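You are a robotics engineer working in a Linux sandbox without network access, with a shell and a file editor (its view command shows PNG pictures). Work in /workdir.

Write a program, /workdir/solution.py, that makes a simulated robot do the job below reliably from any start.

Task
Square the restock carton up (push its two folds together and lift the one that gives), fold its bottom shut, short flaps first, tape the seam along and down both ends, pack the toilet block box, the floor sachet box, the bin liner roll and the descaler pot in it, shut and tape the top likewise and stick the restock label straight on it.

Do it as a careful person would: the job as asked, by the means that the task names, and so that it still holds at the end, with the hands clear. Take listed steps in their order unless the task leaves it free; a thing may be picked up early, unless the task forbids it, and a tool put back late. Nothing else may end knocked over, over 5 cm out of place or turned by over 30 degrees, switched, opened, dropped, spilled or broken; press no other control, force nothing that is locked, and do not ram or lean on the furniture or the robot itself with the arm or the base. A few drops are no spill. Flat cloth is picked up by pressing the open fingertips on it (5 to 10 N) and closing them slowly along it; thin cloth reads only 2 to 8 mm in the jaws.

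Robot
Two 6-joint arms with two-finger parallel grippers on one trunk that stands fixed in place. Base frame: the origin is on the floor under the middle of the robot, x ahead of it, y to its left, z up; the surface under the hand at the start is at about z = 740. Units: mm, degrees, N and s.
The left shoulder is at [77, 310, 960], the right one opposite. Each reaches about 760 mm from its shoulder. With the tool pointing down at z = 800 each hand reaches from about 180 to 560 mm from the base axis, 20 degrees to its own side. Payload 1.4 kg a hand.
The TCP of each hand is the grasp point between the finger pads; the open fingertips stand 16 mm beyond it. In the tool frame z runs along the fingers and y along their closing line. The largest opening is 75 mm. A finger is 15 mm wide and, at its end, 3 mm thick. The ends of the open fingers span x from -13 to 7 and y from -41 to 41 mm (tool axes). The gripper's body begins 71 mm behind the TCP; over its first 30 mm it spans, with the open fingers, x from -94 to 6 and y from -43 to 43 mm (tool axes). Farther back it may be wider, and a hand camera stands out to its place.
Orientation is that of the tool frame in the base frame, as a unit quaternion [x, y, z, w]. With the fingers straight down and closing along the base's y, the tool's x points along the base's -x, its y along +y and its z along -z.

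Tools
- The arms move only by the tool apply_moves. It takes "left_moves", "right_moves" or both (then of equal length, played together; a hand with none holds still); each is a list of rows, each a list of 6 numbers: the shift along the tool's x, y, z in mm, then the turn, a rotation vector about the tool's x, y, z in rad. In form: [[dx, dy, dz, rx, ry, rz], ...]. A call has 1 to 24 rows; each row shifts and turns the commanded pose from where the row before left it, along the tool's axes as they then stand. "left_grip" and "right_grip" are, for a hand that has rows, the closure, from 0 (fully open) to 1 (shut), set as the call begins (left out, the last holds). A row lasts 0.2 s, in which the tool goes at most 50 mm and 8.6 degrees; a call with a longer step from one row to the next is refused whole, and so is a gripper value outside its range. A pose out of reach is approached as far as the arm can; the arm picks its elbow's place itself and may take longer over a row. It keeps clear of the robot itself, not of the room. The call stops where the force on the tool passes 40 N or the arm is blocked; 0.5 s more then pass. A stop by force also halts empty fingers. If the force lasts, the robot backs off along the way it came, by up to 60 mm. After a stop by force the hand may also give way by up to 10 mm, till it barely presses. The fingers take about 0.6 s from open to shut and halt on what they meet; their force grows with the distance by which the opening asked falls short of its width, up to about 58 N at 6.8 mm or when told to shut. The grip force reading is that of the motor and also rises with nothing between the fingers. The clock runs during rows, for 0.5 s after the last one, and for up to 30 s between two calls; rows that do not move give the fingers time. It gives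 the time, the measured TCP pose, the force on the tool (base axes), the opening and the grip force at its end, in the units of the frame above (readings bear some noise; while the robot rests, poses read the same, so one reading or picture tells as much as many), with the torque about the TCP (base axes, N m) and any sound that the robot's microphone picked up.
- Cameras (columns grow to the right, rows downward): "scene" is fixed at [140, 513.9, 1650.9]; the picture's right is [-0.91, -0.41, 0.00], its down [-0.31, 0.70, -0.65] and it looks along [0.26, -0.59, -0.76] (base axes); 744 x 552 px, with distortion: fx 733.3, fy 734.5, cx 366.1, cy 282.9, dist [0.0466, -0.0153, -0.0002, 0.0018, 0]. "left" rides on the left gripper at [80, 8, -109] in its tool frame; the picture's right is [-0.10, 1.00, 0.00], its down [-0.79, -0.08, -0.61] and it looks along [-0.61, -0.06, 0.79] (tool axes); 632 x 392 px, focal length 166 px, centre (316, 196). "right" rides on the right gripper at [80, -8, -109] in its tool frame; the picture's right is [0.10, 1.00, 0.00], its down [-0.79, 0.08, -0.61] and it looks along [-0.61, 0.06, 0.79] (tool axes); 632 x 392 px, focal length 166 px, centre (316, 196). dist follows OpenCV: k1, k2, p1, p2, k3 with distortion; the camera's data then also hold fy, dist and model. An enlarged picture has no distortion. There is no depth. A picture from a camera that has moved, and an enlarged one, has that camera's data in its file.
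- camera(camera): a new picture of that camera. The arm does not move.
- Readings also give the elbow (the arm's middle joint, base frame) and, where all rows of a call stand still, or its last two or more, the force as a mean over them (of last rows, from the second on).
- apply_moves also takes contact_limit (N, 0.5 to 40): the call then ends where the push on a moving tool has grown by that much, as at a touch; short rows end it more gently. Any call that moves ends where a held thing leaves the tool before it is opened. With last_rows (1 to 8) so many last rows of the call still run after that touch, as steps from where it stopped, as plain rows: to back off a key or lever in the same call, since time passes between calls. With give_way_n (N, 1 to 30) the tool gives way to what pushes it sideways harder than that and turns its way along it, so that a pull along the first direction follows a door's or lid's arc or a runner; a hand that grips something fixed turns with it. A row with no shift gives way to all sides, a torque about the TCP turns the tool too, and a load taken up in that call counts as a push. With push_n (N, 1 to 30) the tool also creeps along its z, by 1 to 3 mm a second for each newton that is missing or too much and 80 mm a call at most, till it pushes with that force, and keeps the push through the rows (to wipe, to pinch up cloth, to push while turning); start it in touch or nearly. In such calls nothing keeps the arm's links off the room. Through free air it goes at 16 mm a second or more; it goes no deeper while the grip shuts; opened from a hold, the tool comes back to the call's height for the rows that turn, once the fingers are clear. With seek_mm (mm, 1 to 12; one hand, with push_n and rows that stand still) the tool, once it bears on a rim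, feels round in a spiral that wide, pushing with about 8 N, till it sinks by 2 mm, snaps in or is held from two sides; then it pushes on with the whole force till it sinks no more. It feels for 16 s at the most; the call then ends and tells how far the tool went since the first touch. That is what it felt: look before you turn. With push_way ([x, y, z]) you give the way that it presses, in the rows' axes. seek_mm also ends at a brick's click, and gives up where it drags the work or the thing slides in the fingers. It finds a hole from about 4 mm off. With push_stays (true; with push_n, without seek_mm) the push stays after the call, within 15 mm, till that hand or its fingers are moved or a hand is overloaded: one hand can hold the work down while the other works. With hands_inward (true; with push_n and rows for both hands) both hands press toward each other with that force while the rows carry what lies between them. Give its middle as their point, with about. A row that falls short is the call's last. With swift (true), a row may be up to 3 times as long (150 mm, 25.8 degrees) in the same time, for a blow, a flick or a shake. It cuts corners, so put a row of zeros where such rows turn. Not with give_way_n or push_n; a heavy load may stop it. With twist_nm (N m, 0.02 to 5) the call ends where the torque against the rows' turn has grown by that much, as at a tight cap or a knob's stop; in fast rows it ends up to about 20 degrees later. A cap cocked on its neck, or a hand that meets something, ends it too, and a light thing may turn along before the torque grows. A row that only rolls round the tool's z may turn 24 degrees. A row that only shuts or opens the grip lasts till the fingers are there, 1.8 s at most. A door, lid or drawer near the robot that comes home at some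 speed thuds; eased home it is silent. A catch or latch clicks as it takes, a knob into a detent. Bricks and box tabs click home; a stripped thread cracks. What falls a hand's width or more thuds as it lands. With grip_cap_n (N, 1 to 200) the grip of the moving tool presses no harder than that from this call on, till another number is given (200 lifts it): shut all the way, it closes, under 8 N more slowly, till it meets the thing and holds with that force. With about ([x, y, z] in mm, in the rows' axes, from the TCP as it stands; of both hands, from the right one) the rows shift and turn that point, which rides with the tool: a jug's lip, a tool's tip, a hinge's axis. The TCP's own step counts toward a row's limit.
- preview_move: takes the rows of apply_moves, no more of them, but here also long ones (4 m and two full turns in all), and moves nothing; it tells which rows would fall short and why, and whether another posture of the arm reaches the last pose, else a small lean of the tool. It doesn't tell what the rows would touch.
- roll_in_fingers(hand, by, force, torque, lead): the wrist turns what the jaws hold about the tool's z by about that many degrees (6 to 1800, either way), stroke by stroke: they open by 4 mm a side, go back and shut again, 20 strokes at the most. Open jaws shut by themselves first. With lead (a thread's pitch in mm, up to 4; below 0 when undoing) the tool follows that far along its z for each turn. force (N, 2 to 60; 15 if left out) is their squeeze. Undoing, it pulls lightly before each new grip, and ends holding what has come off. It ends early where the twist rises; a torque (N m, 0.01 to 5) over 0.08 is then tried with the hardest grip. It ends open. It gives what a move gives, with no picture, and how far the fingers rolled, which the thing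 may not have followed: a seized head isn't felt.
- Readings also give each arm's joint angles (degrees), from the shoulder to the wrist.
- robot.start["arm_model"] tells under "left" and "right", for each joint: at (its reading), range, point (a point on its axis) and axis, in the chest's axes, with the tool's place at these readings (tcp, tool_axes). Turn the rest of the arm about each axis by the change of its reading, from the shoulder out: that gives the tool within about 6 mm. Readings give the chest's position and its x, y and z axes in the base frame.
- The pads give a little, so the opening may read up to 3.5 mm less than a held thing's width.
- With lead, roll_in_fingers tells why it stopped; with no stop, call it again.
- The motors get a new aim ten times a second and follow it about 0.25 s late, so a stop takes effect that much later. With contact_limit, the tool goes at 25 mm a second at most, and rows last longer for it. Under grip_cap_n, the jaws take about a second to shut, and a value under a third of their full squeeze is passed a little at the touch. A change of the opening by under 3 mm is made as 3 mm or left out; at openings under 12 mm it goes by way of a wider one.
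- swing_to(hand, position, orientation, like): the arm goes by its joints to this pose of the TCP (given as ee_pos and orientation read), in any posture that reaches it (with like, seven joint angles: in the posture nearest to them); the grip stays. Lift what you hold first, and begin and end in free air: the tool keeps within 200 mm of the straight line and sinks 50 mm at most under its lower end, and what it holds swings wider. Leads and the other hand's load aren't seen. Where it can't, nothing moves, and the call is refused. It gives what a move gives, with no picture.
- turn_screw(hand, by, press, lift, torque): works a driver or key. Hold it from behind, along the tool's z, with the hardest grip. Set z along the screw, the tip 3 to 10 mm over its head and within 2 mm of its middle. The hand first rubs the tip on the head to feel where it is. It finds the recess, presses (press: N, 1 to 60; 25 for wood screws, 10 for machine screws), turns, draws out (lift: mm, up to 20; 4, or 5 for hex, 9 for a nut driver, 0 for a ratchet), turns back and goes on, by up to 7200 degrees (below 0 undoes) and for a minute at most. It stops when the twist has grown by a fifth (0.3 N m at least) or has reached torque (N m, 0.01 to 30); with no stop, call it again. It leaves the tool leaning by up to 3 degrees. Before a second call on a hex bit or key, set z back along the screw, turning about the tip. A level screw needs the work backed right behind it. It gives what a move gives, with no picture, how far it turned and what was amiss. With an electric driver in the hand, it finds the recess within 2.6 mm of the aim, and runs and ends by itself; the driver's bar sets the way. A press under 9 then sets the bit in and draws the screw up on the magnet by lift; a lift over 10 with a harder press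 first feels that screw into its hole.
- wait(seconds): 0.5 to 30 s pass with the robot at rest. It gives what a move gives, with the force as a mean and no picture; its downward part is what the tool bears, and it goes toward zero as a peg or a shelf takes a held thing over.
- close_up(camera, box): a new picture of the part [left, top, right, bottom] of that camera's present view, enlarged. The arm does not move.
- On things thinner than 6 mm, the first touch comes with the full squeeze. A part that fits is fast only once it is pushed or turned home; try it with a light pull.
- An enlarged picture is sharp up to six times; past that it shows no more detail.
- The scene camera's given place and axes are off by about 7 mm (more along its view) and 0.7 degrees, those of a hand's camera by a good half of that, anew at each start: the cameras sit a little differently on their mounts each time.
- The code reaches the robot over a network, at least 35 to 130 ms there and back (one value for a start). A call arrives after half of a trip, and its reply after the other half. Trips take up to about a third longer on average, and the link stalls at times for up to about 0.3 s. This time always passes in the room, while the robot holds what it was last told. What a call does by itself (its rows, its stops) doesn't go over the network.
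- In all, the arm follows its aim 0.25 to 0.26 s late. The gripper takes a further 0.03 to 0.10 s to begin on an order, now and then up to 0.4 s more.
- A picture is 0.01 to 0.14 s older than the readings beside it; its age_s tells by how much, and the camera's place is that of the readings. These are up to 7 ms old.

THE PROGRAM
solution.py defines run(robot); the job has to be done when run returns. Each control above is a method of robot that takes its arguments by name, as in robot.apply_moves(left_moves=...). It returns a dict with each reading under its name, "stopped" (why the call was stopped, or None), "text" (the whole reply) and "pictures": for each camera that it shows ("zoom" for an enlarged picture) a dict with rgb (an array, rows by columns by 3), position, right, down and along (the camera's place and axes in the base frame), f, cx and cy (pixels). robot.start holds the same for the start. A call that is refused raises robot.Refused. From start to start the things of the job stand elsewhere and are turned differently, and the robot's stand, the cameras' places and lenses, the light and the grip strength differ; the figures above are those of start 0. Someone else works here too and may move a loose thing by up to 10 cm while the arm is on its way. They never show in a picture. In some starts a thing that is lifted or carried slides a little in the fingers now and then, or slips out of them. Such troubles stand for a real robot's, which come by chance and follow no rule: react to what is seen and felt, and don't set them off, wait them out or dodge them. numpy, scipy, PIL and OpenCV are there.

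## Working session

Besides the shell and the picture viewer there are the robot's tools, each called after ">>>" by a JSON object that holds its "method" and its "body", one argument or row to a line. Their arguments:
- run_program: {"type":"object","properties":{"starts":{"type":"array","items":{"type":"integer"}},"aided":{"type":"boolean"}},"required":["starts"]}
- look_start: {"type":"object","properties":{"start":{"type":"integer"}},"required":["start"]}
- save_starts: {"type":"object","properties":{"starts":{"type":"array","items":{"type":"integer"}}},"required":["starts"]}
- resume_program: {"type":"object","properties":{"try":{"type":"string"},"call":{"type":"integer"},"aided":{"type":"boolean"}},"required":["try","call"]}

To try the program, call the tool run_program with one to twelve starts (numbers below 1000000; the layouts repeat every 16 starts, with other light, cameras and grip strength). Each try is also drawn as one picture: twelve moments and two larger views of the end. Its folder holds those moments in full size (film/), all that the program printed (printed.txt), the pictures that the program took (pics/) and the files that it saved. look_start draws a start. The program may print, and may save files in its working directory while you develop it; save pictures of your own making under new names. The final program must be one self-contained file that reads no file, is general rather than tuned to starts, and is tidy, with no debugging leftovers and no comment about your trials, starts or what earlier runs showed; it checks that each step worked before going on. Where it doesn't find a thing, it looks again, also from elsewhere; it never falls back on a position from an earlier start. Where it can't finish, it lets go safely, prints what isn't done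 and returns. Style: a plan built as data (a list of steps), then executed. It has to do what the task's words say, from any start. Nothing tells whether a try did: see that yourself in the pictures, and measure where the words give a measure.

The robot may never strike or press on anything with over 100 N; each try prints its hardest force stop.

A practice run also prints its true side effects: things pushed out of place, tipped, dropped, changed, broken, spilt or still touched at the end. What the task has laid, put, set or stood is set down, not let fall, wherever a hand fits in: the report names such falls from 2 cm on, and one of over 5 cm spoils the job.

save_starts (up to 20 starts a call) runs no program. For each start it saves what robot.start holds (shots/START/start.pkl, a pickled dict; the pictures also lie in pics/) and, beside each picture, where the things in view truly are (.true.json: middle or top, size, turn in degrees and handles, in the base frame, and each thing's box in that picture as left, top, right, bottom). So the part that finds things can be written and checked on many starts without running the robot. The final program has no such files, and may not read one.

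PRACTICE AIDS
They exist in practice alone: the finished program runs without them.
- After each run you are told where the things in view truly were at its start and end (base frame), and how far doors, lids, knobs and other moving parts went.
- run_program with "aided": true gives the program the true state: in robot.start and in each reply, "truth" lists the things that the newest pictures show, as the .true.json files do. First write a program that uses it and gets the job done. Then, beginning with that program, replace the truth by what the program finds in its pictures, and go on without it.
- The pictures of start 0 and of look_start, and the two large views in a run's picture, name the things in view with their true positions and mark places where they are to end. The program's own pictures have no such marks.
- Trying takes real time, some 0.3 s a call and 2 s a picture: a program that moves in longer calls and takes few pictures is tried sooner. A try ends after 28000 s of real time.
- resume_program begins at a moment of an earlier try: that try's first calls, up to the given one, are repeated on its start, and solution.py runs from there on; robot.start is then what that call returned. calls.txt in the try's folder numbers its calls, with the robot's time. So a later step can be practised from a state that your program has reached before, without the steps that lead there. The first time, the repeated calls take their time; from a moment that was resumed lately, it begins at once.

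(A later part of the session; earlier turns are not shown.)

>>> {"method": "run_program", "body": {
  "starts": [0,1,2,3,9,10,12,14],
  "aided": true
}}

```text
start 0: the program ran to its end; ended at 1185 s after 618 calls; force stops 0; side effects: none; picture: runs/070_start0/film.png
truly, at the start (base frame, mm): restock carton middle [420.0, -135.0, 742.0], turned -90.0 degrees; toilet block box middle [415.0, 100.0, 760.0], turned 28.0 degrees; restock carton inside top [375.0, -135.0, 828.0], turned -90.0 degrees; floor sachet box middle [458.0, 237.0, 758.0], turned 58.0 degrees; bin liner roll middle [613.0, -26.0, 758.0], turned -118.0 degrees; descaler pot middle [323.0, 236.0, 760.0], turned -176.0 degrees; restock label middle [595.0, 115.0, 815.0], turned -90.0 degrees; restock carton back bottom flap middle [326.0, -305.0, 752.0], turned to 0.0 degrees (shut 90.0, open 0.0); red tape gun middle [449.0, -571.0, 769.0], turned 10.0 degrees; restock carton back wall middle [420.0, -305.0, 752.0], turned to 178.0 degrees (shut 90.0, open 0.0); restock carton back top flap middle [514.0, -305.0, 752.0], turned to 0.0 degrees (shut 90.0, open 0.0); restock carton front bottom flap middle [326.0, -135.0, 742.0], turned to 0.0 degrees (shut 90.0, open 0.0)
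truly, at the end (base frame, mm): restock carton middle [503.0, -111.0, 792.0], turned -84.0 degrees; toilet block box middle [450.0, -71.0, 767.0], turned 98.0 degrees; restock carton inside top [417.0, -121.0, 748.0], turned -84.0 degrees; floor sachet box middle [471.0, -176.0, 765.0], turned -71.0 degrees; bin liner roll middle [386.0, -96.0, 765.0], turned -85.0 degrees; descaler pot middle [406.0, -186.0, 768.0], turned 141.0 degrees; restock label middle [406.0, -126.0, 845.0], turned -84.0 degrees; red tape gun middle [452.0, -574.0, 769.0], turned 10.0 degrees; restock carton right wall middle [431.0, -246.0, 792.0], turned to 87.7 degrees (shut 90.0, open 0.0); restock carton right top flap middle [424.0, -203.0, 839.0], turned to 89.7 degrees (shut 90.0, open 0.0); restock carton back top flap middle [374.0, -133.0, 843.0], turned to 89.8 degrees (shut 90.0, open 0.0); restock carton back wall middle [331.0, -137.0, 792.0], turned to 92.3 degrees (shut 90.0, open 0.0); restock carton front top flap middle [460.0, -116.0, 843.0], turned to 89.7 degrees (shut 90.0, open 0.0); restock carton back bottom flap middle [374.0, -133.0, 742.0], turned to 90.0 degrees (shut 90.0, open 0.0); restock carton left top flap middle [410.0, -46.0, 839.0], turned to 89.7 degrees (shut 90.0, open 0.0)
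truly, parts that move: restock carton back bottom flap turns from 90 (shut) to 0 (open) degrees: 0 at the start, -31.1 to 90 on the way, 90 at the end; restock carton back wall turns from 90 (shut) to 0 (open) degrees: 178 at the start, 45 to 178 on the way, 92.3 at the end; restock carton back top flap turns from 90 (shut) to 0 (open) degrees: 0 at the start, -14.8 to 90.3 on the way, 89.8 at the end; restock carton front bottom flap turns from 90 (shut) to 0 (open) degrees: 0 at the start, -53 to 90.3 on the way, 90 at the end; restock carton left wall turns from 90 (shut) to 0 (open) degrees: 2 at the start, 2 to 135 on the way, 87.7 at the end; restock carton left bottom flap turns from 90 (shut) to 0 (open) degrees: 0 at the start, 0 to 136.2 on the way, 89.7 at the end; restock carton left top flap turns from 90 (shut) to 0 (open) degrees: 0 at the start, 0 to 126.2 on the way, 89.7 at the end; restock carton front top flap turns from 90 (shut) to 0 (open) degrees: 0 at the start, -47.1 to 89.7 on the way, 89.7 at the end

start 1: the program ran to its end; ended at 1151 s after 585 calls; force stops 0; side effects: none; picture: runs/070_start1/film.png
truly, at the start (base frame, mm): restock carton middle [494.0, -76.0, 742.0], turned -60.0 degrees; toilet block box middle [417.0, 139.0, 760.0], turned -17.0 degrees; restock carton inside top [456.0, -98.0, 828.0], turned -60.0 degrees; floor sachet box middle [554.0, 183.0, 758.0], turned 84.0 degrees; bin liner roll middle [458.0, 308.0, 758.0], turned -130.0 degrees; descaler pot middle [576.0, 290.0, 760.0], turned 150.0 degrees; restock label middle [748.0, 93.0, 815.0], turned -67.0 degrees; restock carton left bottom flap middle [399.0, -90.0, 749.0], turned to 0.0 degrees (shut 90.0, open 0.0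); restock carton front bottom flap middle [413.0, -123.0, 742.0], turned to 0.0 degrees (shut 90.0, open 0.0); restock carton left wall middle [477.0, -46.0, 749.0], turned to 2.0 degrees (shut 90.0, open 0.0); restock carton back bottom flap middle [497.0, -270.0, 752.0], turned to 0.0 degrees (shut 90.0, open 0.0); restock carton left top flap middle [555.0, -1.0, 749.0], turned to 0.0 degrees (shut 90.0, open 0.0); restock carton back wall middle [578.0, -224.0, 752.0], turned to 178.0 degrees (shut 90.0, open 0.0); restock carton front top flap middle [576.0, -30.0, 742.0], turned to 0.0 degrees (shut 90.0, open 0.0); restock carton back top flap middle [660.0, -177.0, 752.0], turned to 0.0 degrees (shut 90.0, open 0.0)
truly, at the end (base frame, mm): restock carton middle [542.0, -48.0, 792.0], turned -43.0 degrees; toilet block box middle [488.0, -46.0, 767.0], turned 138.0 degrees; restock carton inside top [483.0, -111.0, 748.0], turned -43.0 degrees; floor sachet box middle [556.0, -119.0, 765.0], turned -41.0 degrees; bin liner roll middle [454.0, -111.0, 765.0], turned -44.0 degrees; descaler pot middle [516.0, -171.0, 768.0], turned 139.0 degrees; restock label middle [471.0, -128.0, 845.0], turned -41.0 degrees; restock carton back wall middle [428.0, -179.0, 792.0], turned to 92.3 degrees (shut 90.0, open 0.0); restock carton back top flap middle [458.0, -147.0, 843.0], turned to 90.0 degrees (shut 90.0, open 0.0); red tape gun middle [586.0, -483.0, 769.0], turned 10.0 degrees; restock carton right top flap middle [541.0, -169.0, 839.0], turned to 89.7 degrees (shut 90.0, open 0.0); restock carton back bottom flap middle [458.0, -147.0, 742.0], turned to 90.0 degrees (shut 90.0, open 0.0); restock carton right wall middle [574.0, -197.0, 792.0], turned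 to 87.7 degrees (shut 90.0, open 0.0); restock carton left top flap middle [429.0, -58.0, 839.0], turned to 89.7 degrees (shut 90.0, open 0.0); restock carton front top flap middle [513.0, -80.0, 843.0], turned to 89.9 degrees (shut 90.0, open 0.0)
truly, parts that move: restock carton left bottom flap turns from 90 (shut) to 0 (open) degrees: 0 at the start, 0 to 131.5 on the way, 89.7 at the end; restock carton front bottom flap turns from 90 (shut) to 0 (open) degrees: 0 at the start, -14.8 to 90.3 on the way, 90 at the end; restock carton left wall turns from 90 (shut) to 0 (open) degrees: 2 at the start, 2 to 135 on the way, 87.7 at the end; restock carton back bottom flap turns from 90 (shut) to 0 (open) degrees: 0 at the start, -44.3 to 90.1 on the way, 90 at the end; restock carton left top flap turns from 90 (shut) to 0 (open) degrees: 0 at the start, 0 to 126.2 on the way, 89.7 at the end; restock carton back wall turns from 90 (shut) to 0 (open) degrees: 178 at the start, 45 to 178 on the way, 92.3 at the end; restock carton front top flap turns from 90 (shut) to 0 (open) degrees: 0 at the start, -57.6 to 90 on the way, 89.9 at the end; restock carton back top flap turns from 90 (shut) to 0 (open) degrees: 0 at the start, -57.2 to 90.3 on the way, 90 at the end

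start 2: the program ran to its end; ended at 555 s after 265 calls; force stops 0; side effects: none; picture: runs/070_start2/film.png
truly, at the start (base frame, mm): restock carton middle [373.0, -120.0, 742.0], turned -97.0 degrees; toilet block box middle [296.0, 132.0, 760.0], turned -75.0 degrees; restock carton inside top [329.0, -114.0, 828.0], turned -97.0 degrees; floor sachet box middle [403.0, 83.0, 758.0], turned -142.0 degrees; bin liner roll middle [275.0, 302.0, 758.0], turned -86.0 degrees; descaler pot middle [372.0, 310.0, 760.0], turned 21.0 degrees; restock label middle [579.0, 194.0, 815.0], turned -105.0 degrees; restock carton left bottom flap middle [288.0, -74.0, 749.0], turned to 0.0 degrees (shut 90.0, open 0.0); restock carton front bottom flap middle [280.0, -108.0, 742.0], turned to 0.0 degrees (shut 90.0, open 0.0); restock carton left wall middle [378.0, -85.0, 749.0], turned to 2.0 degrees (shut 90.0, open 0.0); restock carton back bottom flap middle [258.0, -277.0, 752.0], turned to 0.0 degrees (shut 90.0, open 0.0); label feeder middle [604.0, 187.0, 777.0], turned -105.0 degrees; restock carton left top flap middle [467.0, -97.0, 749.0], turned to 0.0 degrees (shut 90.0, open 0.0); restock carton front top flap middle [466.0, -132.0, 742.0], turned to 0.0 degrees (shut 90.0, open 0.0); restock carton back wall middle [352.0, -288.0, 752.0], turned to 178.0 degrees (shut 90.0, open 0.0); restock carton right bottom flap middle [258.0, -312.0, 745.0], turned to -0.0 degrees (shut 90.0, open 0.0)
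truly, at the end (base frame, mm): restock carton middle [239.0, -528.0, 863.0], turned -11.0 degrees; toilet block box middle [348.0, -349.0, 760.0], turned 152.0 degrees; floor sachet box middle [637.0, -653.0, 758.0], turned 150.0 degrees; bin liner roll middle [275.0, 302.0, 758.0], turned -86.0 degrees; descaler pot middle [372.0, 310.0, 760.0], turned 21.0 degrees; restock label middle [579.0, 194.0, 815.0], turned -105.0 degrees; carton leaflet middle [696.0, -142.0, 873.0], turned -95.0 degrees; restock carton back bottom flap middle [439.0, -474.0, 862.0], turned to -16.3 degrees (shut 90.0, open 0.0); restock carton right bottom flap middle [344.0, -493.0, 942.0], turned to 78.9 degrees (shut 90.0, open 0.0); restock carton front bottom flap middle [248.0, -435.0, 864.0], turned to -12.9 degrees (shut 90.0, open 0.0); restock carton left bottom flap middle [327.0, -486.0, 783.0], turned to 73.9 degrees (shut 90.0, open 0.0); restock carton right wall middle [333.0, -547.0, 985.0], turned to 85.5 degrees (shut 90.0, open 0.0); restock carton back wall middle [409.0, -562.0, 863.0], turned to 94.5 degrees (shut 90.0, open 0.0); label feeder middle [604.0, 187.0, 777.0], turned -105.0 degrees; restock carton left wall middle [315.0, -543.0, 742.0], turned to 85.5 degrees (shut 90.0, open 0.0)
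truly, parts that move: restock carton left bottom flap turns from 90 (shut) to 0 (open) degrees: 0 at the start, 0 to 139.2 on the way, 73.9 at the end; restock carton front bottom flap turns from 90 (shut) to 0 (open) degrees: 0 at the start, -33.4 to 0.1 on the way, -12.9 at the end; restock carton left wall turns from 90 (shut) to 0 (open) degrees: 2 at the start, 2 to 135 on the way, 85.5 at the end; restock carton back bottom flap turns from 90 (shut) to 0 (open) degrees: 0 at the start, -38.9 to 2.4 on the way, -16.3 at the end; restock carton left top flap turns from 90 (shut) to 0 (open) degrees: 0 at the start, 0 to 0.4 on the way, 0.4 at the end; restock carton front top flap turns from 90 (shut) to 0 (open) degrees: 0 at the start, -0.4 to 1.6 on the way, -0.4 at the end; restock carton back wall turns from 90 (shut) to 0 (open) degrees: 178 at the start, 45 to 178 on the way, 94.5 at the end; restock carton right bottom flap turns from 90 (shut) to 0 (open) degrees: -0 at the start, -0 to 137.5 on the way, 78.9 at the end

start 3: the program ran to its end; ended at 1101 s after 549 calls; force stops 0; side effects: none; picture: runs/070_start3/film.png
truly, at the start (base frame, mm): restock carton middle [445.0, -81.0, 742.0], turned -95.0 degrees; toilet block box middle [295.0, 161.0, 760.0], turned 71.0 degrees; restock carton inside top [400.0, -77.0, 828.0], turned -95.0 degrees; floor sachet box middle [407.0, 116.0, 758.0], turned -104.0 degrees; bin liner roll middle [286.0, 319.0, 758.0], turned -54.0 degrees; descaler pot middle [471.0, 304.0, 760.0], turned 151.0 degrees; restock label middle [610.0, 218.0, 815.0], turned -121.0 degrees; restock carton front bottom flap middle [351.0, -72.0, 742.0], turned to 0.0 degrees (shut 90.0,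 open 0.0); restock carton left bottom flap middle [359.0, -37.0, 749.0], turned to 0.0 degrees (shut 90.0, open 0.0); restock carton back bottom flap middle [335.0, -241.0, 752.0], turned to 0.0 degrees (shut 90.0, open 0.0); restock carton left wall middle [448.0, -46.0, 749.0], turned to 2.0 degrees (shut 90.0, open 0.0); restock carton right bottom flap middle [336.0, -276.0, 745.0], turned to -0.0 degrees (shut 90.0, open 0.0); restock carton back wall middle [429.0, -250.0, 752.0], turned to 178.0 degrees (shut 90.0, open 0.0); restock carton right wall middle [425.0, -285.0, 745.0], turned to 2.0 degrees (shut 90.0, open 0.0); restock carton left top flap middle [538.0, -54.0, 749.0], turned to 0.0 degrees (shut 90.0, open 0.0); restock carton front top flap middle [538.0, -90.0, 742.0], turned to 0.0 degrees (shut 90.0, open 0.0)
truly, at the end (base frame, mm): restock carton middle [560.0, -106.0, 792.0], turned -84.0 degrees; toilet block box middle [509.0, -64.0, 767.0], turned 101.0 degrees; restock carton inside top [474.0, -116.0, 748.0], turned -84.0 degrees; floor sachet box middle [525.0, -174.0, 765.0], turned 107.0 degrees; bin liner roll middle [446.0, -90.0, 765.0], turned -77.0 degrees; descaler pot middle [461.0, -183.0, 768.0], turned 87.0 degrees; restock label middle [462.0, -119.0, 845.0], turned -83.0 degrees; red tape gun middle [459.0, -501.0, 769.0], turned 26.0 degrees; restock carton right wall middle [488.0, -240.0, 792.0], turned to 87.8 degrees (shut 90.0, open 0.0); restock carton right top flap middle [481.0, -197.0, 839.0], turned to 89.7 degrees (shut 90.0, open 0.0); restock carton back top flap middle [431.0, -127.0, 843.0], turned to 90.0 degrees (shut 90.0, open 0.0); restock carton back wall middle [388.0, -132.0, 792.0],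 turned to 92.2 degrees (shut 90.0, open 0.0); restock carton front top flap middle [517.0, -111.0, 843.0], turned to 90.0 degrees (shut 90.0, open 0.0); restock carton back bottom flap middle [431.0, -127.0, 742.0], turned to 90.0 degrees (shut 90.0, open 0.0)
truly, parts that move: restock carton front bottom flap turns from 90 (shut) to 0 (open) degrees: 0 at the start, -32.4 to 90.3 on the way, 90 at the end; restock carton left bottom flap turns from 90 (shut) to 0 (open) degrees: 0 at the start, 0 to 133.3 on the way, 89.7 at the end; restock carton back bottom flap turns from 90 (shut) to 0 (open) degrees: 0 at the start, -39.9 to 90.1 on the way, 90 at the end; restock carton left wall turns from 90 (shut) to 0 (open) degrees: 2 at the start, 2 to 135 on the way, 87.8 at the end; restock carton right bottom flap turns from 90 (shut) to 0 (open) degrees: -0 at the start, -0 to 136.7 on the way, 89.7 at the end; restock carton back wall turns from 90 (shut) to 0 (open) degrees: 178 at the start, 45 to 178 on the way, 92.2 at the end; restock carton right wall turns from 90 (shut) to 0 (open) degrees: 2 at the start, 2 to 135 on the way, 87.8 at the end; restock carton left top flap turns from 90 (shut) to 0 (open) degrees: 0 at the start, 0 to 126.2 on the way, 89.7 at the end

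start 9: the program ran to its end; ended at 729 s after 369 calls; force stops 0; side effects: none; picture: runs/070_start9/film.png
truly, at the start (base frame, mm): restock carton middle [520.0, -235.0, 742.0], turned -90.0 degrees; toilet block box middle [388.0, -42.0, 760.0], turned -91.0 degrees; restock carton inside top [475.0, -235.0, 828.0], turned -90.0 degrees; floor sachet box middle [515.0, -21.0, 758.0], turned 132.0 degrees; bin liner roll middle [508.0, 161.0, 758.0], turned -145.0 degrees; descaler pot middle [609.0, 25.0, 760.0], turned 66.0 degrees; restock label middle [695.0, 15.0, 815.0], turned -90.0 degrees; restock carton left bottom flap middle [430.0, -200.0, 749.0], turned to 0.0 degrees (shut 90.0, open 0.0); restock carton front bottom flap middle [426.0, -235.0, 742.0], turned to 0.0 degrees (shut 90.0, open 0.0); restock carton left wall middle [520.0, -200.0, 749.0], turned to 2.0 degrees (shut 90.0, open 0.0); restock carton back bottom flap middle [426.0, -405.0, 752.0], turned to 0.0 degrees (shut 90.0, open 0.0); restock carton back wall middle [520.0, -405.0, 752.0], turned to 178.0 degrees (shut 90.0, open 0.0); restock carton left top flap middle [610.0, -200.0, 749.0], turned to 0.0 degrees (shut 90.0, open 0.0); restock carton front top flap middle [614.0, -235.0, 742.0], turned to 0.0 degrees (shut 90.0, open 0.0); restock carton back top flap middle [614.0, -405.0, 752.0], turned to 0.0 degrees (shut 90.0, open 0.0)
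truly, at the end (base frame, mm): restock carton middle [334.0, -93.0, 792.0], turned 153.0 degrees; toilet block box middle [394.0, 179.0, 760.0], turned 61.0 degrees; restock carton inside top [374.0, -16.0, 748.0], turned 153.0 degrees; floor sachet box middle [616.0, 225.0, 758.0], turned 160.0 degrees; bin liner roll middle [399.0, -226.0, 758.0], turned 140.0 degrees; descaler pot middle [580.0, 92.0, 761.0], turned 75.0 degrees; restock label middle [695.0, 15.0, 815.0], turned -90.0 degrees; restock carton front top flap middle [331.0, -99.0, 886.0], turned to -9.3 degrees (shut 90.0, open 0.0); restock carton right top flap middle [262.0, 41.0, 883.0], turned to -0.0 degrees (shut 90.0, open 0.0); restock carton left top flap middle [479.0, -70.0, 883.0], turned to 0.0 degrees (shut 90.0, open 0.0); restock carton front bottom flap middle [354.0, -54.0, 742.0], turned to 90.0 degrees (shut 90.0, open 0.0); restock carton right wall middle [262.0, 41.0, 793.0], turned to 87.8 degrees (shut 90.0, open 0.0); restock carton left wall middle [479.0, -69.0, 793.0], turned to 87.8 degrees (shut 90.0, open 0.0); restock carton right bottom flap middle [301.0, 23.0, 746.0], turned to 89.7 degrees (shut 90.0, open 0.0); restock carton left bottom flap middle [440.0, -51.0, 746.0], turned to 89.7 degrees (shut 90.0, open 0.0); restock carton back top flap middle [412.0, 74.0, 885.0], turned to -14.8 degrees (shut 90.0, open 0.0)
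truly, parts that move: restock carton left bottom flap turns from 90 (shut) to 0 (open) degrees: 0 at the start, 0 to 132.2 on the way, 89.7 at the end; restock carton front bottom flap turns from 90 (shut) to 0 (open) degrees: 0 at the start, -60.5 to 90.3 on the way, 90 at the end; restock carton left wall turns from 90 (shut) to 0 (open) degrees: 2 at the start, 2 to 135 on the way, 87.8 at the end; restock carton back bottom flap turns from 90 (shut) to 0 (open) degrees: 0 at the start, -48.2 to 90.3 on the way, 89.8 at the end; restock carton back wall turns from 90 (shut) to 0 (open) degrees: 178 at the start, 45 to 178 on the way, 92.2 at the end; restock carton left top flap turns from 90 (shut) to 0 (open) degrees: 0 at the start, 0 to 0 on the way, 0 at the end; restock carton front top flap turns from 90 (shut) to 0 (open) degrees: 0 at the start, -27.3 to 1.2 on the way, -9.3 at the end; restock carton back top flap turns from 90 (shut) to 0 (open) degrees: 0 at the start, -56.9 to 1.6 on the way, -14.8 at the end

start 10: the program ran to its end; ended at 725 s after 362 calls; force stops 0; side effects: none; picture: runs/070_start10/film.png
truly, at the start (base frame, mm): restock carton middle [452.0, -285.0, 742.0], turned -73.0 degrees; toilet block box middle [355.0, -53.0, 760.0], turned -99.0 degrees; restock carton inside top [409.0, -299.0, 828.0], turned -73.0 degrees; floor sachet box middle [501.0, 1.0, 758.0], turned 21.0 degrees; bin liner roll middle [421.0, 129.0, 758.0], turned 30.0 degrees; descaler pot middle [617.0, 158.0, 760.0], turned 140.0 degrees; restock label middle [647.0, -44.0, 815.0], turned -64.0 degrees; restock carton left bottom flap middle [356.0, -279.0, 749.0], turned to 0.0 degrees (shut 90.0, open 0.0);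 restock carton front bottom flap middle [362.0, -313.0, 742.0], turned to 0.0 degrees (shut 90.0, open 0.0); restock carton left wall middle [441.0, -252.0, 749.0], turned to 2.0 degrees (shut 90.0, open 0.0); restock carton left top flap middle [527.0, -225.0, 749.0], turned to 0.0 degrees (shut 90.0, open 0.0); restock carton back bottom flap middle [413.0, -476.0, 752.0], turned to 0.0 degrees (shut 90.0, open 0.0); restock carton front top flap middle [541.0, -257.0, 742.0], turned to 0.0 degrees (shut 90.0, open 0.0); restock carton back wall middle [502.0, -448.0, 752.0], turned to 178.0 degrees (shut 90.0, open 0.0); restock carton right bottom flap middle [427.0, -508.0, 745.0], turned to -0.0 degrees (shut 90.0, open 0.0); restock carton right wall middle [513.0, -481.0, 745.0], turned to 2.0 degrees (shut 90.0, open 0.0)
truly, at the end (base frame, mm): restock carton middle [365.0, -141.0, 876.0], turned -70.0 degrees; toilet block box middle [349.0, 224.0, 760.0], turned 40.0 degrees; restock carton inside top [447.0, -111.0, 921.0], turned -70.0 degrees; floor sachet box middle [526.0, 219.0, 758.0], turned 60.0 degrees; bin liner roll middle [421.0, 129.0, 758.0], turned 30.0 degrees; descaler pot middle [617.0, 158.0, 760.0], turned 140.0 degrees; restock label middle [647.0, -44.0, 815.0], turned -64.0 degrees; restock carton front bottom flap middle [406.0, -126.0, 927.0], turned to 90.0 degrees (shut 90.0, open 0.0); restock carton right bottom flap middle [477.0, -187.0, 923.0], turned to 89.7 degrees (shut 90.0, open 0.0); restock carton back bottom flap middle [490.0, -101.0, 927.0], turned to 89.7 degrees (shut 90.0, open 0.0); restock carton right wall middle [490.0, -228.0, 876.0], turned to 87.8 degrees (shut 90.0, open 0.0); restock carton left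 bottom flap middle [419.0, -40.0, 923.0], turned to 89.7 degrees (shut 90.0, open 0.0); restock carton back wall middle [530.0, -86.0, 876.0], turned to 92.2 degrees (shut 90.0, open 0.0); restock carton front top flap middle [366.0, -141.0, 783.0], turned to 1.3 degrees (shut 90.0, open 0.0); restock carton left wall middle [406.0, 1.0, 876.0], turned to 87.8 degrees (shut 90.0, open 0.0); restock carton right top flap middle [490.0, -228.0, 787.0], turned to 0.1 degrees (shut 90.0, open 0.0)
truly, parts that move: restock carton left bottom flap turns from 90 (shut) to 0 (open) degrees: 0 at the start, 0 to 130.8 on the way, 89.7 at the end; restock carton front bottom flap turns from 90 (shut) to 0 (open) degrees: 0 at the start, -12.6 to 90.3 on the way, 90 at the end; restock carton left wall turns from 90 (shut) to 0 (open) degrees: 2 at the start, 2 to 135 on the way, 87.8 at the end; restock carton left top flap turns from 90 (shut) to 0 (open) degrees: 0 at the start, 0 to 0.8 on the way, 0.6 at the end; restock carton back bottom flap turns from 90 (shut) to 0 (open) degrees: 0 at the start, -47.1 to 90.1 on the way, 89.7 at the end; restock carton front top flap turns from 90 (shut) to 0 (open) degrees: 0 at the start, 0 to 8.3 on the way, 1.3 at the end; restock carton back wall turns from 90 (shut) to 0 (open) degrees: 178 at the start, 45 to 178 on the way, 92.2 at the end; restock carton right bottom flap turns from 90 (shut) to 0 (open) degrees: -0 at the start, -0.1 to 135.4 on the way, 89.7 at the end

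start 12: the program ran to its end; ended at 1163 s after 591 calls; force stops 0; side effects: none; picture: runs/070_start12/film.png
truly, at the start (base frame, mm): toilet block box middle [375.0, -35.0, 760.0], turned -2.0 degrees; restock carton inside top [425.0, -235.0, 828.0], turned -90.0 degrees; floor sachet box middle [507.0, -65.0, 758.0], turned 15.0 degrees; bin liner roll middle [332.0, 86.0, 758.0], turned 68.0 degrees; descaler pot middle [549.0, 46.0, 760.0], turned 6.0 degrees; restock label middle [645.0, 15.0, 815.0], turned -90.0 degrees; restock carton left bottom flap middle [380.0, -200.0, 749.0], turned to 0.0 degrees (shut 90.0, open 0.0); restock carton front bottom flap middle [376.0, -235.0, 742.0], turned to 0.0 degrees (shut 90.0, open 0.0); restock carton left wall middle [470.0, -200.0, 749.0], turned to 2.0 degrees (shut 90.0, open 0.0); restock carton back bottom flap middle [376.0, -405.0, 752.0], turned to 0.0 degrees (shut 90.0, open 0.0); restock carton right bottom flap middle [380.0, -440.0, 745.0], turned to -0.0 degrees (shut 90.0, open 0.0); restock carton back wall middle [470.0, -405.0, 752.0], turned to 178.0 degrees (shut 90.0, open 0.0); restock carton left top flap middle [560.0, -200.0, 749.0], turned to 0.0 degrees (shut 90.0, open 0.0); restock carton front top flap middle [564.0, -235.0, 742.0], turned to 0.0 degrees (shut 90.0, open 0.0); restock carton right wall middle [470.0, -440.0, 745.0], turned to 2.0 degrees (shut 90.0, open 0.0); restock carton back top flap middle [564.0, -405.0, 752.0], turned to 0.0 degrees (shut 90.0, open 0.0)
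truly, at the end (base frame, mm): restock carton middle [498.0, -115.0, 792.0], turned -86.0 degrees; toilet block box middle [452.0, -74.0, 767.0], turned 85.0 degrees; restock carton inside top [412.0, -122.0, 748.0], turned -86.0 degrees; floor sachet box middle [463.0, -176.0, 765.0], turned -74.0 degrees; bin liner roll middle [378.0, -91.0, 765.0], turned 93.0 degrees; descaler pot middle [404.0, -189.0, 768.0], turned -55.0 degrees; restock label middle [389.0, -130.0, 845.0], turned -84.0 degrees; restock carton right wall middle [421.0, -247.0, 792.0], turned to 87.7 degrees (shut 90.0, open 0.0); restock carton right top flap middle [416.0, -204.0, 839.0], turned to 89.9 degrees (shut 90.0, open 0.0); restock carton back top flap middle [369.0, -132.0, 843.0], turned to 90.1 degrees (shut 90.0, open 0.0); restock carton back wall middle [326.0, -135.0, 792.0], turned to 92.3 degrees (shut 90.0, open 0.0); red tape gun middle [503.0, -671.0, 769.0], turned 10.0 degrees; restock carton front top flap middle [455.0, -119.0, 843.0], turned to 90.1 degrees (shut 90.0, open 0.0); restock carton back bottom flap middle [369.0, -132.0, 742.0], turned to 90.0 degrees (shut 90.0, open 0.0); restock carton left top flap middle [407.0, -47.0, 839.0], turned to 89.9 degrees (shut 90.0, open 0.0); restock carton front bottom flap middle [455.0, -119.0, 742.0], turned to 90.0 degrees (shut 90.0, open 0.0)
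truly, parts that move: restock carton left bottom flap turns from 90 (shut) to 0 (open) degrees: 0 at the start, 0 to 135.5 on the way, 89.7 at the end; restock carton front bottom flap turns from 90 (shut) to 0 (open) degrees: 0 at the start, -56.1 to 90.3 on the way, 90 at the end; restock carton left wall turns from 90 (shut) to 0 (open) degrees: 2 at the start, 2 to 135 on the way, 87.7 at the end; restock carton back bottom flap turns from 90 (shut) to 0 (open) degrees: 0 at the start, -57.4 to 90.3 on the way, 90 at the end; restock carton right bottom flap turns from 90 (shut) to 0 (open) degrees: -0 at the start, -0 to 131.1 on the way, 89.7 at the end; restock carton back wall turns from 90 (shut) to 0 (open) degrees: 178 at the start, 45 to 178 on the way, 92.3 at the end; restock carton left top flap turns from 90 (shut) to 0 (open) degrees: 0 at the start, 0 to 126.2 on the way, 89.9 at the end; restock carton front top flap turns from 90 (shut) to 0 (open) degrees: 0 at the start, -45 to 90.3 on the way, 90.1 at the end

start 14: the program ran to its end; ended at 1019 s after 484 calls; force stops 0; side effects: bin liner roll was let fall 3 cm into its place; picture: runs/070_start14/film.png
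truly, at the start (base frame, mm): restock carton middle [373.0, -67.0, 742.0], turned -66.0 degrees; toilet block box middle [300.0, 134.0, 760.0], turned -165.0 degrees; restock carton inside top [332.0, -85.0, 828.0], turned -66.0 degrees; floor sachet box middle [419.0, 158.0, 758.0], turned -141.0 degrees; bin liner roll middle [518.0, 317.0, 758.0], turned 11.0 degrees; descaler pot middle [269.0, 247.0, 760.0], turned -105.0 degrees; restock label middle [583.0, 125.0, 815.0], turned -106.0 degrees; restock carton left bottom flap middle [277.0, -71.0, 749.0], turned to 0.0 degrees (shut 90.0, open 0.0); restock carton front bottom flap middle [287.0, -105.0, 742.0], turned to 0.0 degrees (shut 90.0, open 0.0); restock carton left wall middle [359.0, -35.0, 749.0], turned to 2.0 degrees (shut 90.0, open 0.0); restock carton left top flap middle [441.0, 2.0, 749.0], turned to 0.0 degrees (shut 90.0, open 0.0); restock carton front top flap middle [459.0, -29.0, 742.0], turned to 0.0 degrees (shut 90.0, open 0.0); restock carton back bottom flap middle [356.0, -260.0, 752.0], turned to 0.0 degrees (shut 90.0, open 0.0); restock carton back wall middle [442.0, -222.0, 752.0], turned to 178.0 degrees (shut 90.0, open 0.0); restock carton right bottom flap middle [374.0, -291.0, 745.0], turned to -0.0 degrees (shut 90.0, open 0.0); restock carton right wall middle [456.0, -254.0, 745.0], turned to 2.0 degrees (shut 90.0, open 0.0)
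truly, at the end (base frame, mm): restock carton middle [421.0, -113.0, 792.0], turned -71.0 degrees; toilet block box middle [369.0, -80.0, 767.0], turned -69.0 degrees; restock carton inside top [339.0, -141.0, 748.0], turned -71.0 degrees; floor sachet box middle [397.0, -187.0, 765.0], turned 119.0 degrees; bin liner roll middle [354.0, 187.0, 758.0], turned -121.0 degrees; descaler pot middle [269.0, 247.0, 760.0], turned -105.0 degrees; restock label middle [583.0, 125.0, 815.0], turned -106.0 degrees; restock carton left wall middle [300.0, -29.0, 793.0], turned to 88.0 degrees (shut 90.0, open 0.0); restock carton left top flap middle [300.0, -30.0, 882.0], turned to 1.4 degrees (shut 90.0, open 0.0); label feeder middle [608.0, 118.0, 777.0], turned -106.0 degrees; restock carton left bottom flap middle [315.0, -69.0, 746.0], turned to 89.7 degrees (shut 90.0, open 0.0); restock carton front top flap middle [441.0, -107.0, 881.0], turned to -28.8 degrees (shut 90.0, open 0.0); restock carton front bottom flap middle [380.0, -127.0, 742.0], turned to 90.0 degrees (shut 90.0, open 0.0); restock carton back bottom flap middle [299.0, -161.0, 742.0], turned to 89.9 degrees (shut 90.0, open 0.0); restock carton back wall middle [258.0, -175.0, 793.0], turned to 92.0 degrees (shut 90.0, open 0.0); restock carton back top flap middle [254.0, -176.0, 886.0], turned to -5.8 degrees (shut 90.0, open 0.0)
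truly, parts that move: restock carton left bottom flap turns from 90 (shut) to 0 (open) degrees: 0 at the start, 0 to 130.7 on the way, 89.7 at the end; restock carton front bottom flap turns from 90 (shut) to 0 (open) degrees: 0 at the start, -20.6 to 90.3 on the way, 90 at the end; restock carton left wall turns from 90 (shut) to 0 (open) degrees: 2 at the start, 2 to 135 on the way, 88 at the end; restock carton left top flap turns from 90 (shut) to 0 (open) degrees: 0 at the start, -1.3 to 1.5 on the way, 1.4 at the end; restock carton front top flap turns from 90 (shut) to 0 (open) degrees: 0 at the start, -64.5 to 3.3 on the way, -28.8 at the end; restock carton back bottom flap turns from 90 (shut) to 0 (open) degrees: 0 at the start, -43.3 to 90.3 on the way, 89.9 at the end; restock carton back wall turns from 90 (shut) to 0 (open) degrees: 178 at the start, 45 to 178 on the way, 92 at the end; restock carton right bottom flap turns from 90 (shut) to 0 (open) degrees: -0 at the start, -0 to 133.4 on the way, 89.7 at the end
```

```bash
cd /workdir; cp job.py job_v6.py; cp scene.py scene_v4.py; for s in 0 1 2 3 9 10 12 14; do echo "=== $s"; grep -E "TROUBLE|PRINT (The|Not)|rips|seam|stuck|Traceback|Error" runs/070_start$s/log.txt | cut -c1-200; done
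```

```text
=== 0
!!!!! TROUBLE Failed('the toilet block box was not where it had been') [740, 163, 145, 297, 247, 96]
   rips 1 8 2
   seam 1.0
!!!!! TROUBLE Failed('the carton has slipped from between the hands') [740, 322, 27]
!!!!! TROUBLE Failed('the carton was not where it had been') [740, 398, 96]
!!!!! TROUBLE Failed('the carton was not where it had been') [740, 398, 96]
   rips 2 8 3
   seam 1.0
   stuck [-1.3 10.5] -0.49 [80. 71.]
PRINT The job is done.
=== 1
   rips 1 8 1
   seam 0.96
   rips 2 8 3
   seam 1.0
   stuck [-3.2  1.4] 2.48 [88.9 78.1]
PRINT The job is done.
=== 2
!!!!! TROUBLE Failed('a pose is out of reach of the left arm') [740, 413, 35, 375, 404]
!!!!! TROUBLE Failed('the carton was not where it had been') [740, 389, 380, 96]
!!!!! TROUBLE Failed('the flat carton is not to be found') [486, 472, 86]
!!!!! TROUBLE Failed('the flat carton was not where it had been') [740, 177, 96]
!!!!! TROUBLE Failed('there is no place to square the carton up') [740, 159, 129]
!!!!! TROUBLE Failed('there is no place to square the carton up') [740, 159, 129]
!!!!! TROUBLE Failed('there is no place to square the carton up') [740, 159, 129]
Traceback (most recent call last):
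SystemError: enough
=== 3
   rips 1 8 2
   seam 0.98
   rips 2 8 3
   seam 1.0
   stuck [-4.7  9.5] 0.05 [80. 70.]
PRINT The job is done.
=== 9
   rips 1 9 2
   seam 1.0
!!!!! TROUBLE Failed('the carton has slipped from between the hands') [740, 322, 27]
!!!!! TROUBLE Failed('the jaws do not get down round the toilet block box') [740, 394, 252]
!!!!! TROUBLE Failed('no hand can bring the toilet block box into the carton') [740, 392]
!!!!! TROUBLE Failed('no hand can bring the toilet block box into the carton') [740, 392]
!!!!! TROUBLE Failed('no hand can bring the toilet block box into the carton') [740, 392]
!!!!! TROUBLE Failed('no hand can bring the toilet block box into the carton') [740, 392]
PRINT Not done: pack the toilet block box; pack the floor sachet box; pack the bin liner roll; pack the descaler pot; lay the tape gun ready; spread the long top flaps; fold the short top flaps in; be
=== 10
   rips 1 9 2
   seam 1.0
!!!!! TROUBLE Failed('the carton has slipped from between the hands') [740, 322, 27]
!!!!! TROUBLE Failed('the carton has slipped from between the hands') [740, 322, 27]
!!!!! TROUBLE Failed('the carton has slipped from between the hands') [740, 322, 27]
!!!!! TROUBLE Failed('the carton has slipped from between the hands') [740, 322, 27]
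!!!!! TROUBLE Failed('the carton has slipped from between the hands') [740, 322, 27]
PRINT Not done: lay the carton on its side; stand it on its bottom; spread the long top flaps; pack the toilet block box; pack the floor sachet box; pack the bin liner roll; pack the descaler pot; lay
=== 12
   rips 2 9 2
   seam 1.0
   rips 3 9 3
   seam 1.0
   stuck [ 4.7 -0.8] 2.04 [80. 75.]
PRINT The job is done.
=== 14
   rips 1 7 0
   seam 1.0
PRINT Could not tape the bottom: the tape does not cover the seam and both ends.
!!!!! TROUBLE Failed('the tape does not cover the seam and both ends') [740, 576]
   rips 1 9 2
   seam 1.0
!!!!! TROUBLE Failed('the carton has slipped from between the hands') [740, 322, 27]
!!!!! TROUBLE Failed('a pose is out of reach of the right arm') [740, 392, 35, 375, 404]
!!!!! TROUBLE Failed('the carton was not where it had been') [740, 398, 96]
!!!!! TROUBLE Failed('the robot stopped: stopped in row 4 (right hand): the held thing left the tool; the commanded pose is now the measured one') [740, 394, 261, 414, 35, 394]
!!!!! TROUBLE Failed('something is in the way of the toilet block box') [482, 459, 290, 275]
!!!!! TROUBLE Failed('the robot stopped: stopped in row 1 (right hand): the held thing left the tool; the commanded pose is now the measured one') [740, 395, 139, 421, 414, 35, 394]
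Traceback (most recent call last):
SystemError: enough
```

View /workdir/runs/070_start0/film.png

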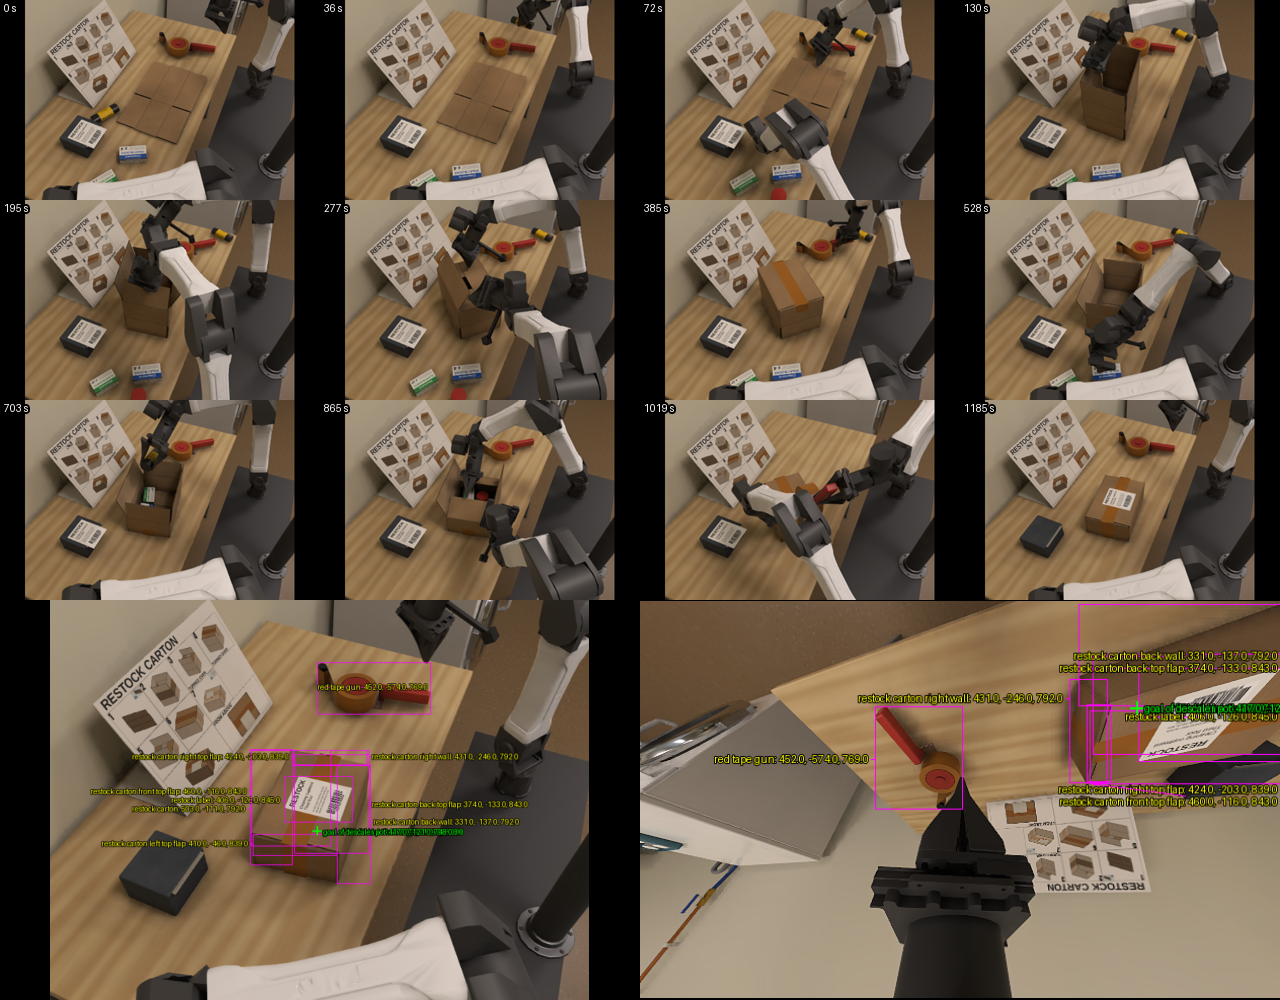

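```bash
cd /workdir; for s in 10 9 1; do echo "=== $s"; awk '/^##### 12 /{p=1} /^##### 14 /{p=0} p' runs/070_start$s/log.txt | sed 's/\[ */[/g; s/\. /  /g; s/\.\]/]/g; s/  */ /g' | cut -c1-150 | head -42; done
```

```text
=== 10
##### 12 lay the carton on its side t 458.5 call 221 cpu 31 real 1175
 shove both score 0.57 [0.5 -0.7 -0.5] [0.1 0.9 -0.5]
clamped 251 #228 t476 | l [330 -65 885] err [-5 -0 -1] F[-3 2 -2] w0 | r [492 -257 884] err [1 2 -2] F[12 -8 -1] w0
 [445 -129 876] hd 132 z [-0 -0 -100] bB90 fB90 fT1 lB90 lT1 lW88 rB90 rT0 rW88
clamped 251 #231 t479 | l [351 -39 882] err [-11 -2 -4] F[-6 7 2] w0 | r [454 -268 885] err [1 2 -1] F[8 -8 -1] w0
 [439 -134 876] hd 118 z [-0 -0 -100] bB90 fB90 fT1 lB90 lT1 lW88 rB90 rT0 rW88
 see 18 carton 2 [437 -136 876] 108 [71 39] ERR [-0 1 -0] -0.5
 turn the carton left score 1.01 room 19.0 z [0.5 -0.8 -0.3]
 turn the carton right score 1.09 z [0.3 0.9 -0.3] [0.3 0.9 -0.3]
clamped 251 #243 t500 | l [352 -31 899] err [-4 1 -1] F[-5 8 -5] w30 | r [435 -268 899] err [-0 1 -1] F[3 -10 -3] w0
 [437 -134 876] hd 110 z [-0 0 -100] bB90 fB90 fT1 lB90 lT1 lW88 rB90 rT0 rW88
PRINT Could not lay the carton on its side: the carton has slipped from between the hands.
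!!!!! TROUBLE Failed('the carton has slipped from between the hands') [740, 322, 27]
trouble #245 t502 | l [363 -46 962] err [-2 -15 28] F[0 0 -1] w30 | r [437 -245 936] err [-7 22 2] F[6 -5 -3] w0
 [436 -123 876] hd 113 z [-0 0 -100] bB90 bW92 fB90 lB90 lT1 lW88 rB90 rT0 rW88
 see 19 carton 1 [429 -117 876] 112 [73 38] ERR [-2 4 -0] 0.6
##### 12 lay the carton on its side t 522.8 call 256 cpu 35 real 1315
 turn the carton left score 1.01 room 17.0 z [0.4 -0.8 -0.3]
 turn the carton right score 1.08 z [0.3 0.9 -0.3] [0.3 0.9 -0.3]
clamped 251 #263 t540 | l [342 -20 898] err [-0 1 -2] F[-6 10 -5] w30 | r [438 -252 898] err [0 -0 -2] F[6 -11 -3] w0
 [432 -117 876] hd 114 z [-1 -0 -100] bB90 fB90 fT1 lB90 lT1 lW88 rB90 rT0 rW88
PRINT Could not lay the carton on its side: the carton has slipped from between the hands.
!!!!! TROUBLE Failed('the carton has slipped from between the hands') [740, 322, 27]
trouble #265 t542 | l [363 -34 964] err [11 -13 30] F[-1 2 -0] w30 | r [435 -231 936] err [-12 21 2] F[-2 2 -0] w0
 [430 -109 876] hd 112 z [0 0 -100] bB90 bW92 fB90 lB90 lT1 lW88 rB90 rT0 rW88
 see 20 carton 1 [425 -98 876] 111 [76 37] ERR [-2 4 -0] 0.7
##### 12 lay the carton on its side t 560.6 call 275 cpu 37 real 1389
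 shove both score 1.09 [0.3 -0.9 -0.3] [0.1 0.9 -0.5]
clamped 250 #282 t578 | l [347 -5 884] err [-1 0 -2] F[-5 10 3] w0 | r [431 -241 886] err [2 1 0] F[-1 -2 0] w0
 [427 -107 876] hd 112 z [-0 -0 -100] bB90 fB90 fT1 lB90 lT1 lW88 rB90 rT0 rW88
clamped 250 #285 t580 | l [365 -20 885] err [-4 -1 -1] F[-7 11 4] w0 | r [433 -261 885] err [2 1 -1] F[-1 -3 2] w0
 [436 -127 876] hd 109 z [-0 0 -100] bB90 fB90 fT1 lB90 lT1 lW88 rB90 rT0 rW88
 see 21 carton 2 [444 -138 876] 108 [65 36] ERR [4 0 -0] 0.8
 turn the carton left score 1.01 room 20.0 z [0.4 -0.8 -0.3]
 turn the carton right score 1.09 z [0.3 0.9 -0.3] [0.3 0.9 -0.3]
clamped 251 #297 t601 | l [364 -31 899] err [0 1 -1] F[-4 9 -5] w30 | r [440 -270 898] err [0 1 -2] F[2 -10 -2] w0
 [446 -136 876] hd 109 z [-0 0 -100] bB90 fB90 fT1 lB90 lT1 lW88 rB90 rT0 rW88
PRINT Could not lay the carton on its side: the carton has slipped from between the hands.
!!!!! TROUBLE Failed('the carton has slipped from between the hands') [740, 322, 27]
trouble #299 t603 | l [375 -47 962] err [3 -17 28] F[1 -0 -2] w30 | r [441 -247 935] err [-7 22 1] F[6 -4 -1] w0
 [447 -120 876] hd 112 z [0 0 -100] bB90 bW92 fB90 lB90 lT1 lW88 rB90 rT0 rW88
 see 22 carton 1 [440 -115 876] 111 [71 36] ERR [-2 5 -0] 0.8
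=== 9
##### 12 lay the carton on its side t 431.0 call 216 cpu 27 real 1098
 shove both score 0.56 [0.5 -0.7 -0.5] [0.1 0.9 -0.5]
clamped 247 #223 t447 | l [362 -49 884] err [-3 1 -2] F[-8 7 1] w0 | r [509 -249 884] err [-1 7 -2] F[8 -6 -1] w0
 [467 -123 876] hd 130 z [-1 -0 -100] bB90 bW92 fB90 fT1 lB90 lT0 lW88 rB90 rW88
clamped 247 #226 t450 | l [401 -27 886] err [-7 -1 0] F[-7 7 0] w0 | r [492 -256 885] err [2 5 -1] F[9 -8 -2] w0
 [483 -123 876] hd 116 z [-1 0 -100] bB90 bW92 fB90 fT1 lB90 lT0 lW88 rB90 rW88
 see 17 carton 2 [488 -127 876] 109 [69 37] ERR [-1 -2 -0] -0.5
 turn the carton left score 1.01 room 18.0 z [0.5 -0.8 -0.3]
 turn the carton right score 1.06 z [0.3 0.9 -0.3] [0.3 0.9 -0.3]
clamped 248 #238 t470 | l [405 -21 898] err [-1 2 -2] F[-4 7 -3] w30 | r [485 -256 894] err [-1 4 -6] F[1 -7 -2] w0
 [496 -120 893] hd 110 z [-16 -9 -98] bB90 bW92 fB90 fT1 lB90 lT0 lW88 rB90 rW88
clamped 204 #241 t473 | l [424 -36 967] err [3 -16 21] F[-4 1 -2] w30 | r [491 -227 940] err [-10 30 -6] F[-0 -1 -2] w0
 [405 -147 829] hd 118 z [-89 -46 0] bB90 bW92 fB90 fT1 lB90 lT0 lW88 rT0 rW88
PRINT Could not lay the carton on its side: the carton has slipped from between the hands.
!!!!! TROUBLE Failed('the carton has slipped from between the hands') [740, 322, 27]
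trouble #242 t473 | l [424 -36 967] err [3 -16 21] F[-4 1 -2] w30 | r [491 -227 940] err [-10 30 -6] F[-0 -1 -2] w0
 [405 -147 829] hd 118 z [-89 -46 -0] bB90 bT0 bW92 fB90 fT1 lB90 lT0 lW88 rT0 rW88
 see 18 carton 1 [481 -106 825] 118 [59 8] ERR [76 41 -4] 0.7
 see 19 carton 2 [403 -145 825] 118 [72 51] ERR [-2 2 -4] -0.2
##### 12 lay the carton on its side t 498.2 call 254 cpu 32 real 1246
##### 13 stand it on its bottom t 498.2 call 254 cpu 32 real 1246
 stand up right score 1.57 top 70 z [0.6 0.3 -0.7]
 see 20 carton 1 [401 -141 825] 117 [54 36] ERR [-4 5 -4] -0.7
pinched #259 t512 | l [303 453 989] err [-1 1 1] F[0 -0 -2] w50 | r [461 -112 966] err [-0 -0 -2] F[-2 -1 0] w3
 [467 -114 839] hd 118 z [-64 -34 69] bT0 bW92 fB90 fT-1 lB90 lT0 lW88 rT0 rW88
tipped #262 t517 | l [303 453 989] err [-1 2 1] F[2 -0 -2] w50 | r [489 -128 937] err [-3 -1 -5] F[0 1 -2] w3
 [439 -142 819] hd 101 z [-35 -6 94] bT0 fB90 fT-1 lB90 lT0 lW88 rB90 rT0 rW88
 see 21 carton 1 [455 -136 793] 100 [64 32] ERR [-5 1 1] 0.1
=== 1
##### 12 lay the carton on its side t 434.1 call 219 cpu 32 real 1115
 shove both score 0.5 [0.5 -0.7 -0.5] [0.1 0.9 -0.5]
clamped 251 #226 t451 | l [374 -53 882] err [0 3 -4] F[-3 4 -1] w0 | r [532 -248 877] err [1 2 -9] F[9 -7 -1] w0
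 [486 -119 876] hd 131 z [-0 -0 -100] bB90 fB90 fT1 lB90 lT0 lW88 rB90 rT0 rW88
clamped 250 #229 t454 | l [408 -27 888] err [-2 -0 2] F[-10 9 2] w0 | r [499 -258 879] err [2 2 -7] F[8 -8 -2] w0
 [501 -119 876] hd 115 z [-0 -0 -100] bB90 fB90 fT1 lB90 lT0 lW88 rB90 rT0 rW88
 see 19 carton 2 [511 -126 876] 105 [76 38] ERR [0 -3 -0] 0.3
 turn the carton left score 1.01 room 21.0 z [0.4 -0.9 -0.3]
 turn the carton right score 1.07 z [0.3 0.9 -0.3] [0.3 0.9 -0.3]
clamped 245 #241 t477 | l [435 -19 903] err [1 -1 3] F[-5 8 -2] w30 | r [498 -256 893] err [-1 3 -7] F[2 -8 -3] w0
 [519 -122 893] hd 107 z [-23 -7 -97] bB90 fB90 fT1 lB90 lT0 lW88 rB90 rT0 rW88
clamped 246 #244 t480 | l [441 -17 943] err [-2 -1 -3] F[-7 9 0] w30 | r [508 -253 939] err [-1 4 -7] F[2 -8 -3] w0
 [505 -126 894] hd 107 z [-86 -27 -43] bB90 bW92 fB90 fT1 lB90 lT0 lW88 rT0 rW88
clamped 244 #247 t484 | l [452 -16 918] err [2 -2 2] F[-6 8 2] w30 | r [517 -251 910] err [0 4 -6] F[1 -8 1] w0
 [476 -135 859] hd 105 z [-91 -26 31] bB90 fB90 fT1 lB90 lT0 lW88 rB90 rT0 rW88
set down #250 t488 | l [465 8 922] err [1 2 -1] F[3 -3 -4] w30 | r [543 -264 921] err [1 0 -2] F[3 -2 -3] w0
 [462 -138 829] hd 105 z [-97 -25 0] bB90 bW92 fB90 fT1 lB90 lT0 lW88 rT0 rW88
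 see 20 carton 2 [460 -126 825] 106 [65 27] ERR [-2 12 -4] 0.8
##### 13 stand it on its bottom t 490.0 call 253 cpu 37 real 1258
 stand up right score 1.57 top 70 z [0.7 0.2 -0.7]
 see 21 carton 1 [461 -134 825] 104 [38 25] ERR [-1 4 -4] -0.6
 see 22 carton 1 [463 -136 825] 104 [39 27] ERR [1 1 -4] -0.7
pinched #264 t519 | l [304 452 992] err [-0 1 4] F[2 0 -1] w30 | r [528 -121 962] err [1 -0 -6] F[-3 0 -0] w3
 [528 -124 840] hd 106 z [-71 -19 68] bT1 fB90 fT-2 lB90 lT0 lW88 rB90 rT0 rW88
tipped #267 t525 | l [304 453 992] err [-0 1 4] F[1 0 -1] w30 | r [490 -129 935] err [-2 -1 -7] F[-8 -2 -3] w3
 [439 -142 823] hd 101 z [-37 -6 93] bT1 fB90 fT-2 lB90 lT0 lW88 rB90 rT0 rW88
 see 23 carton 1 [470 -136 793] 102 [62 25] ERR [3 1 1] 1.2
```

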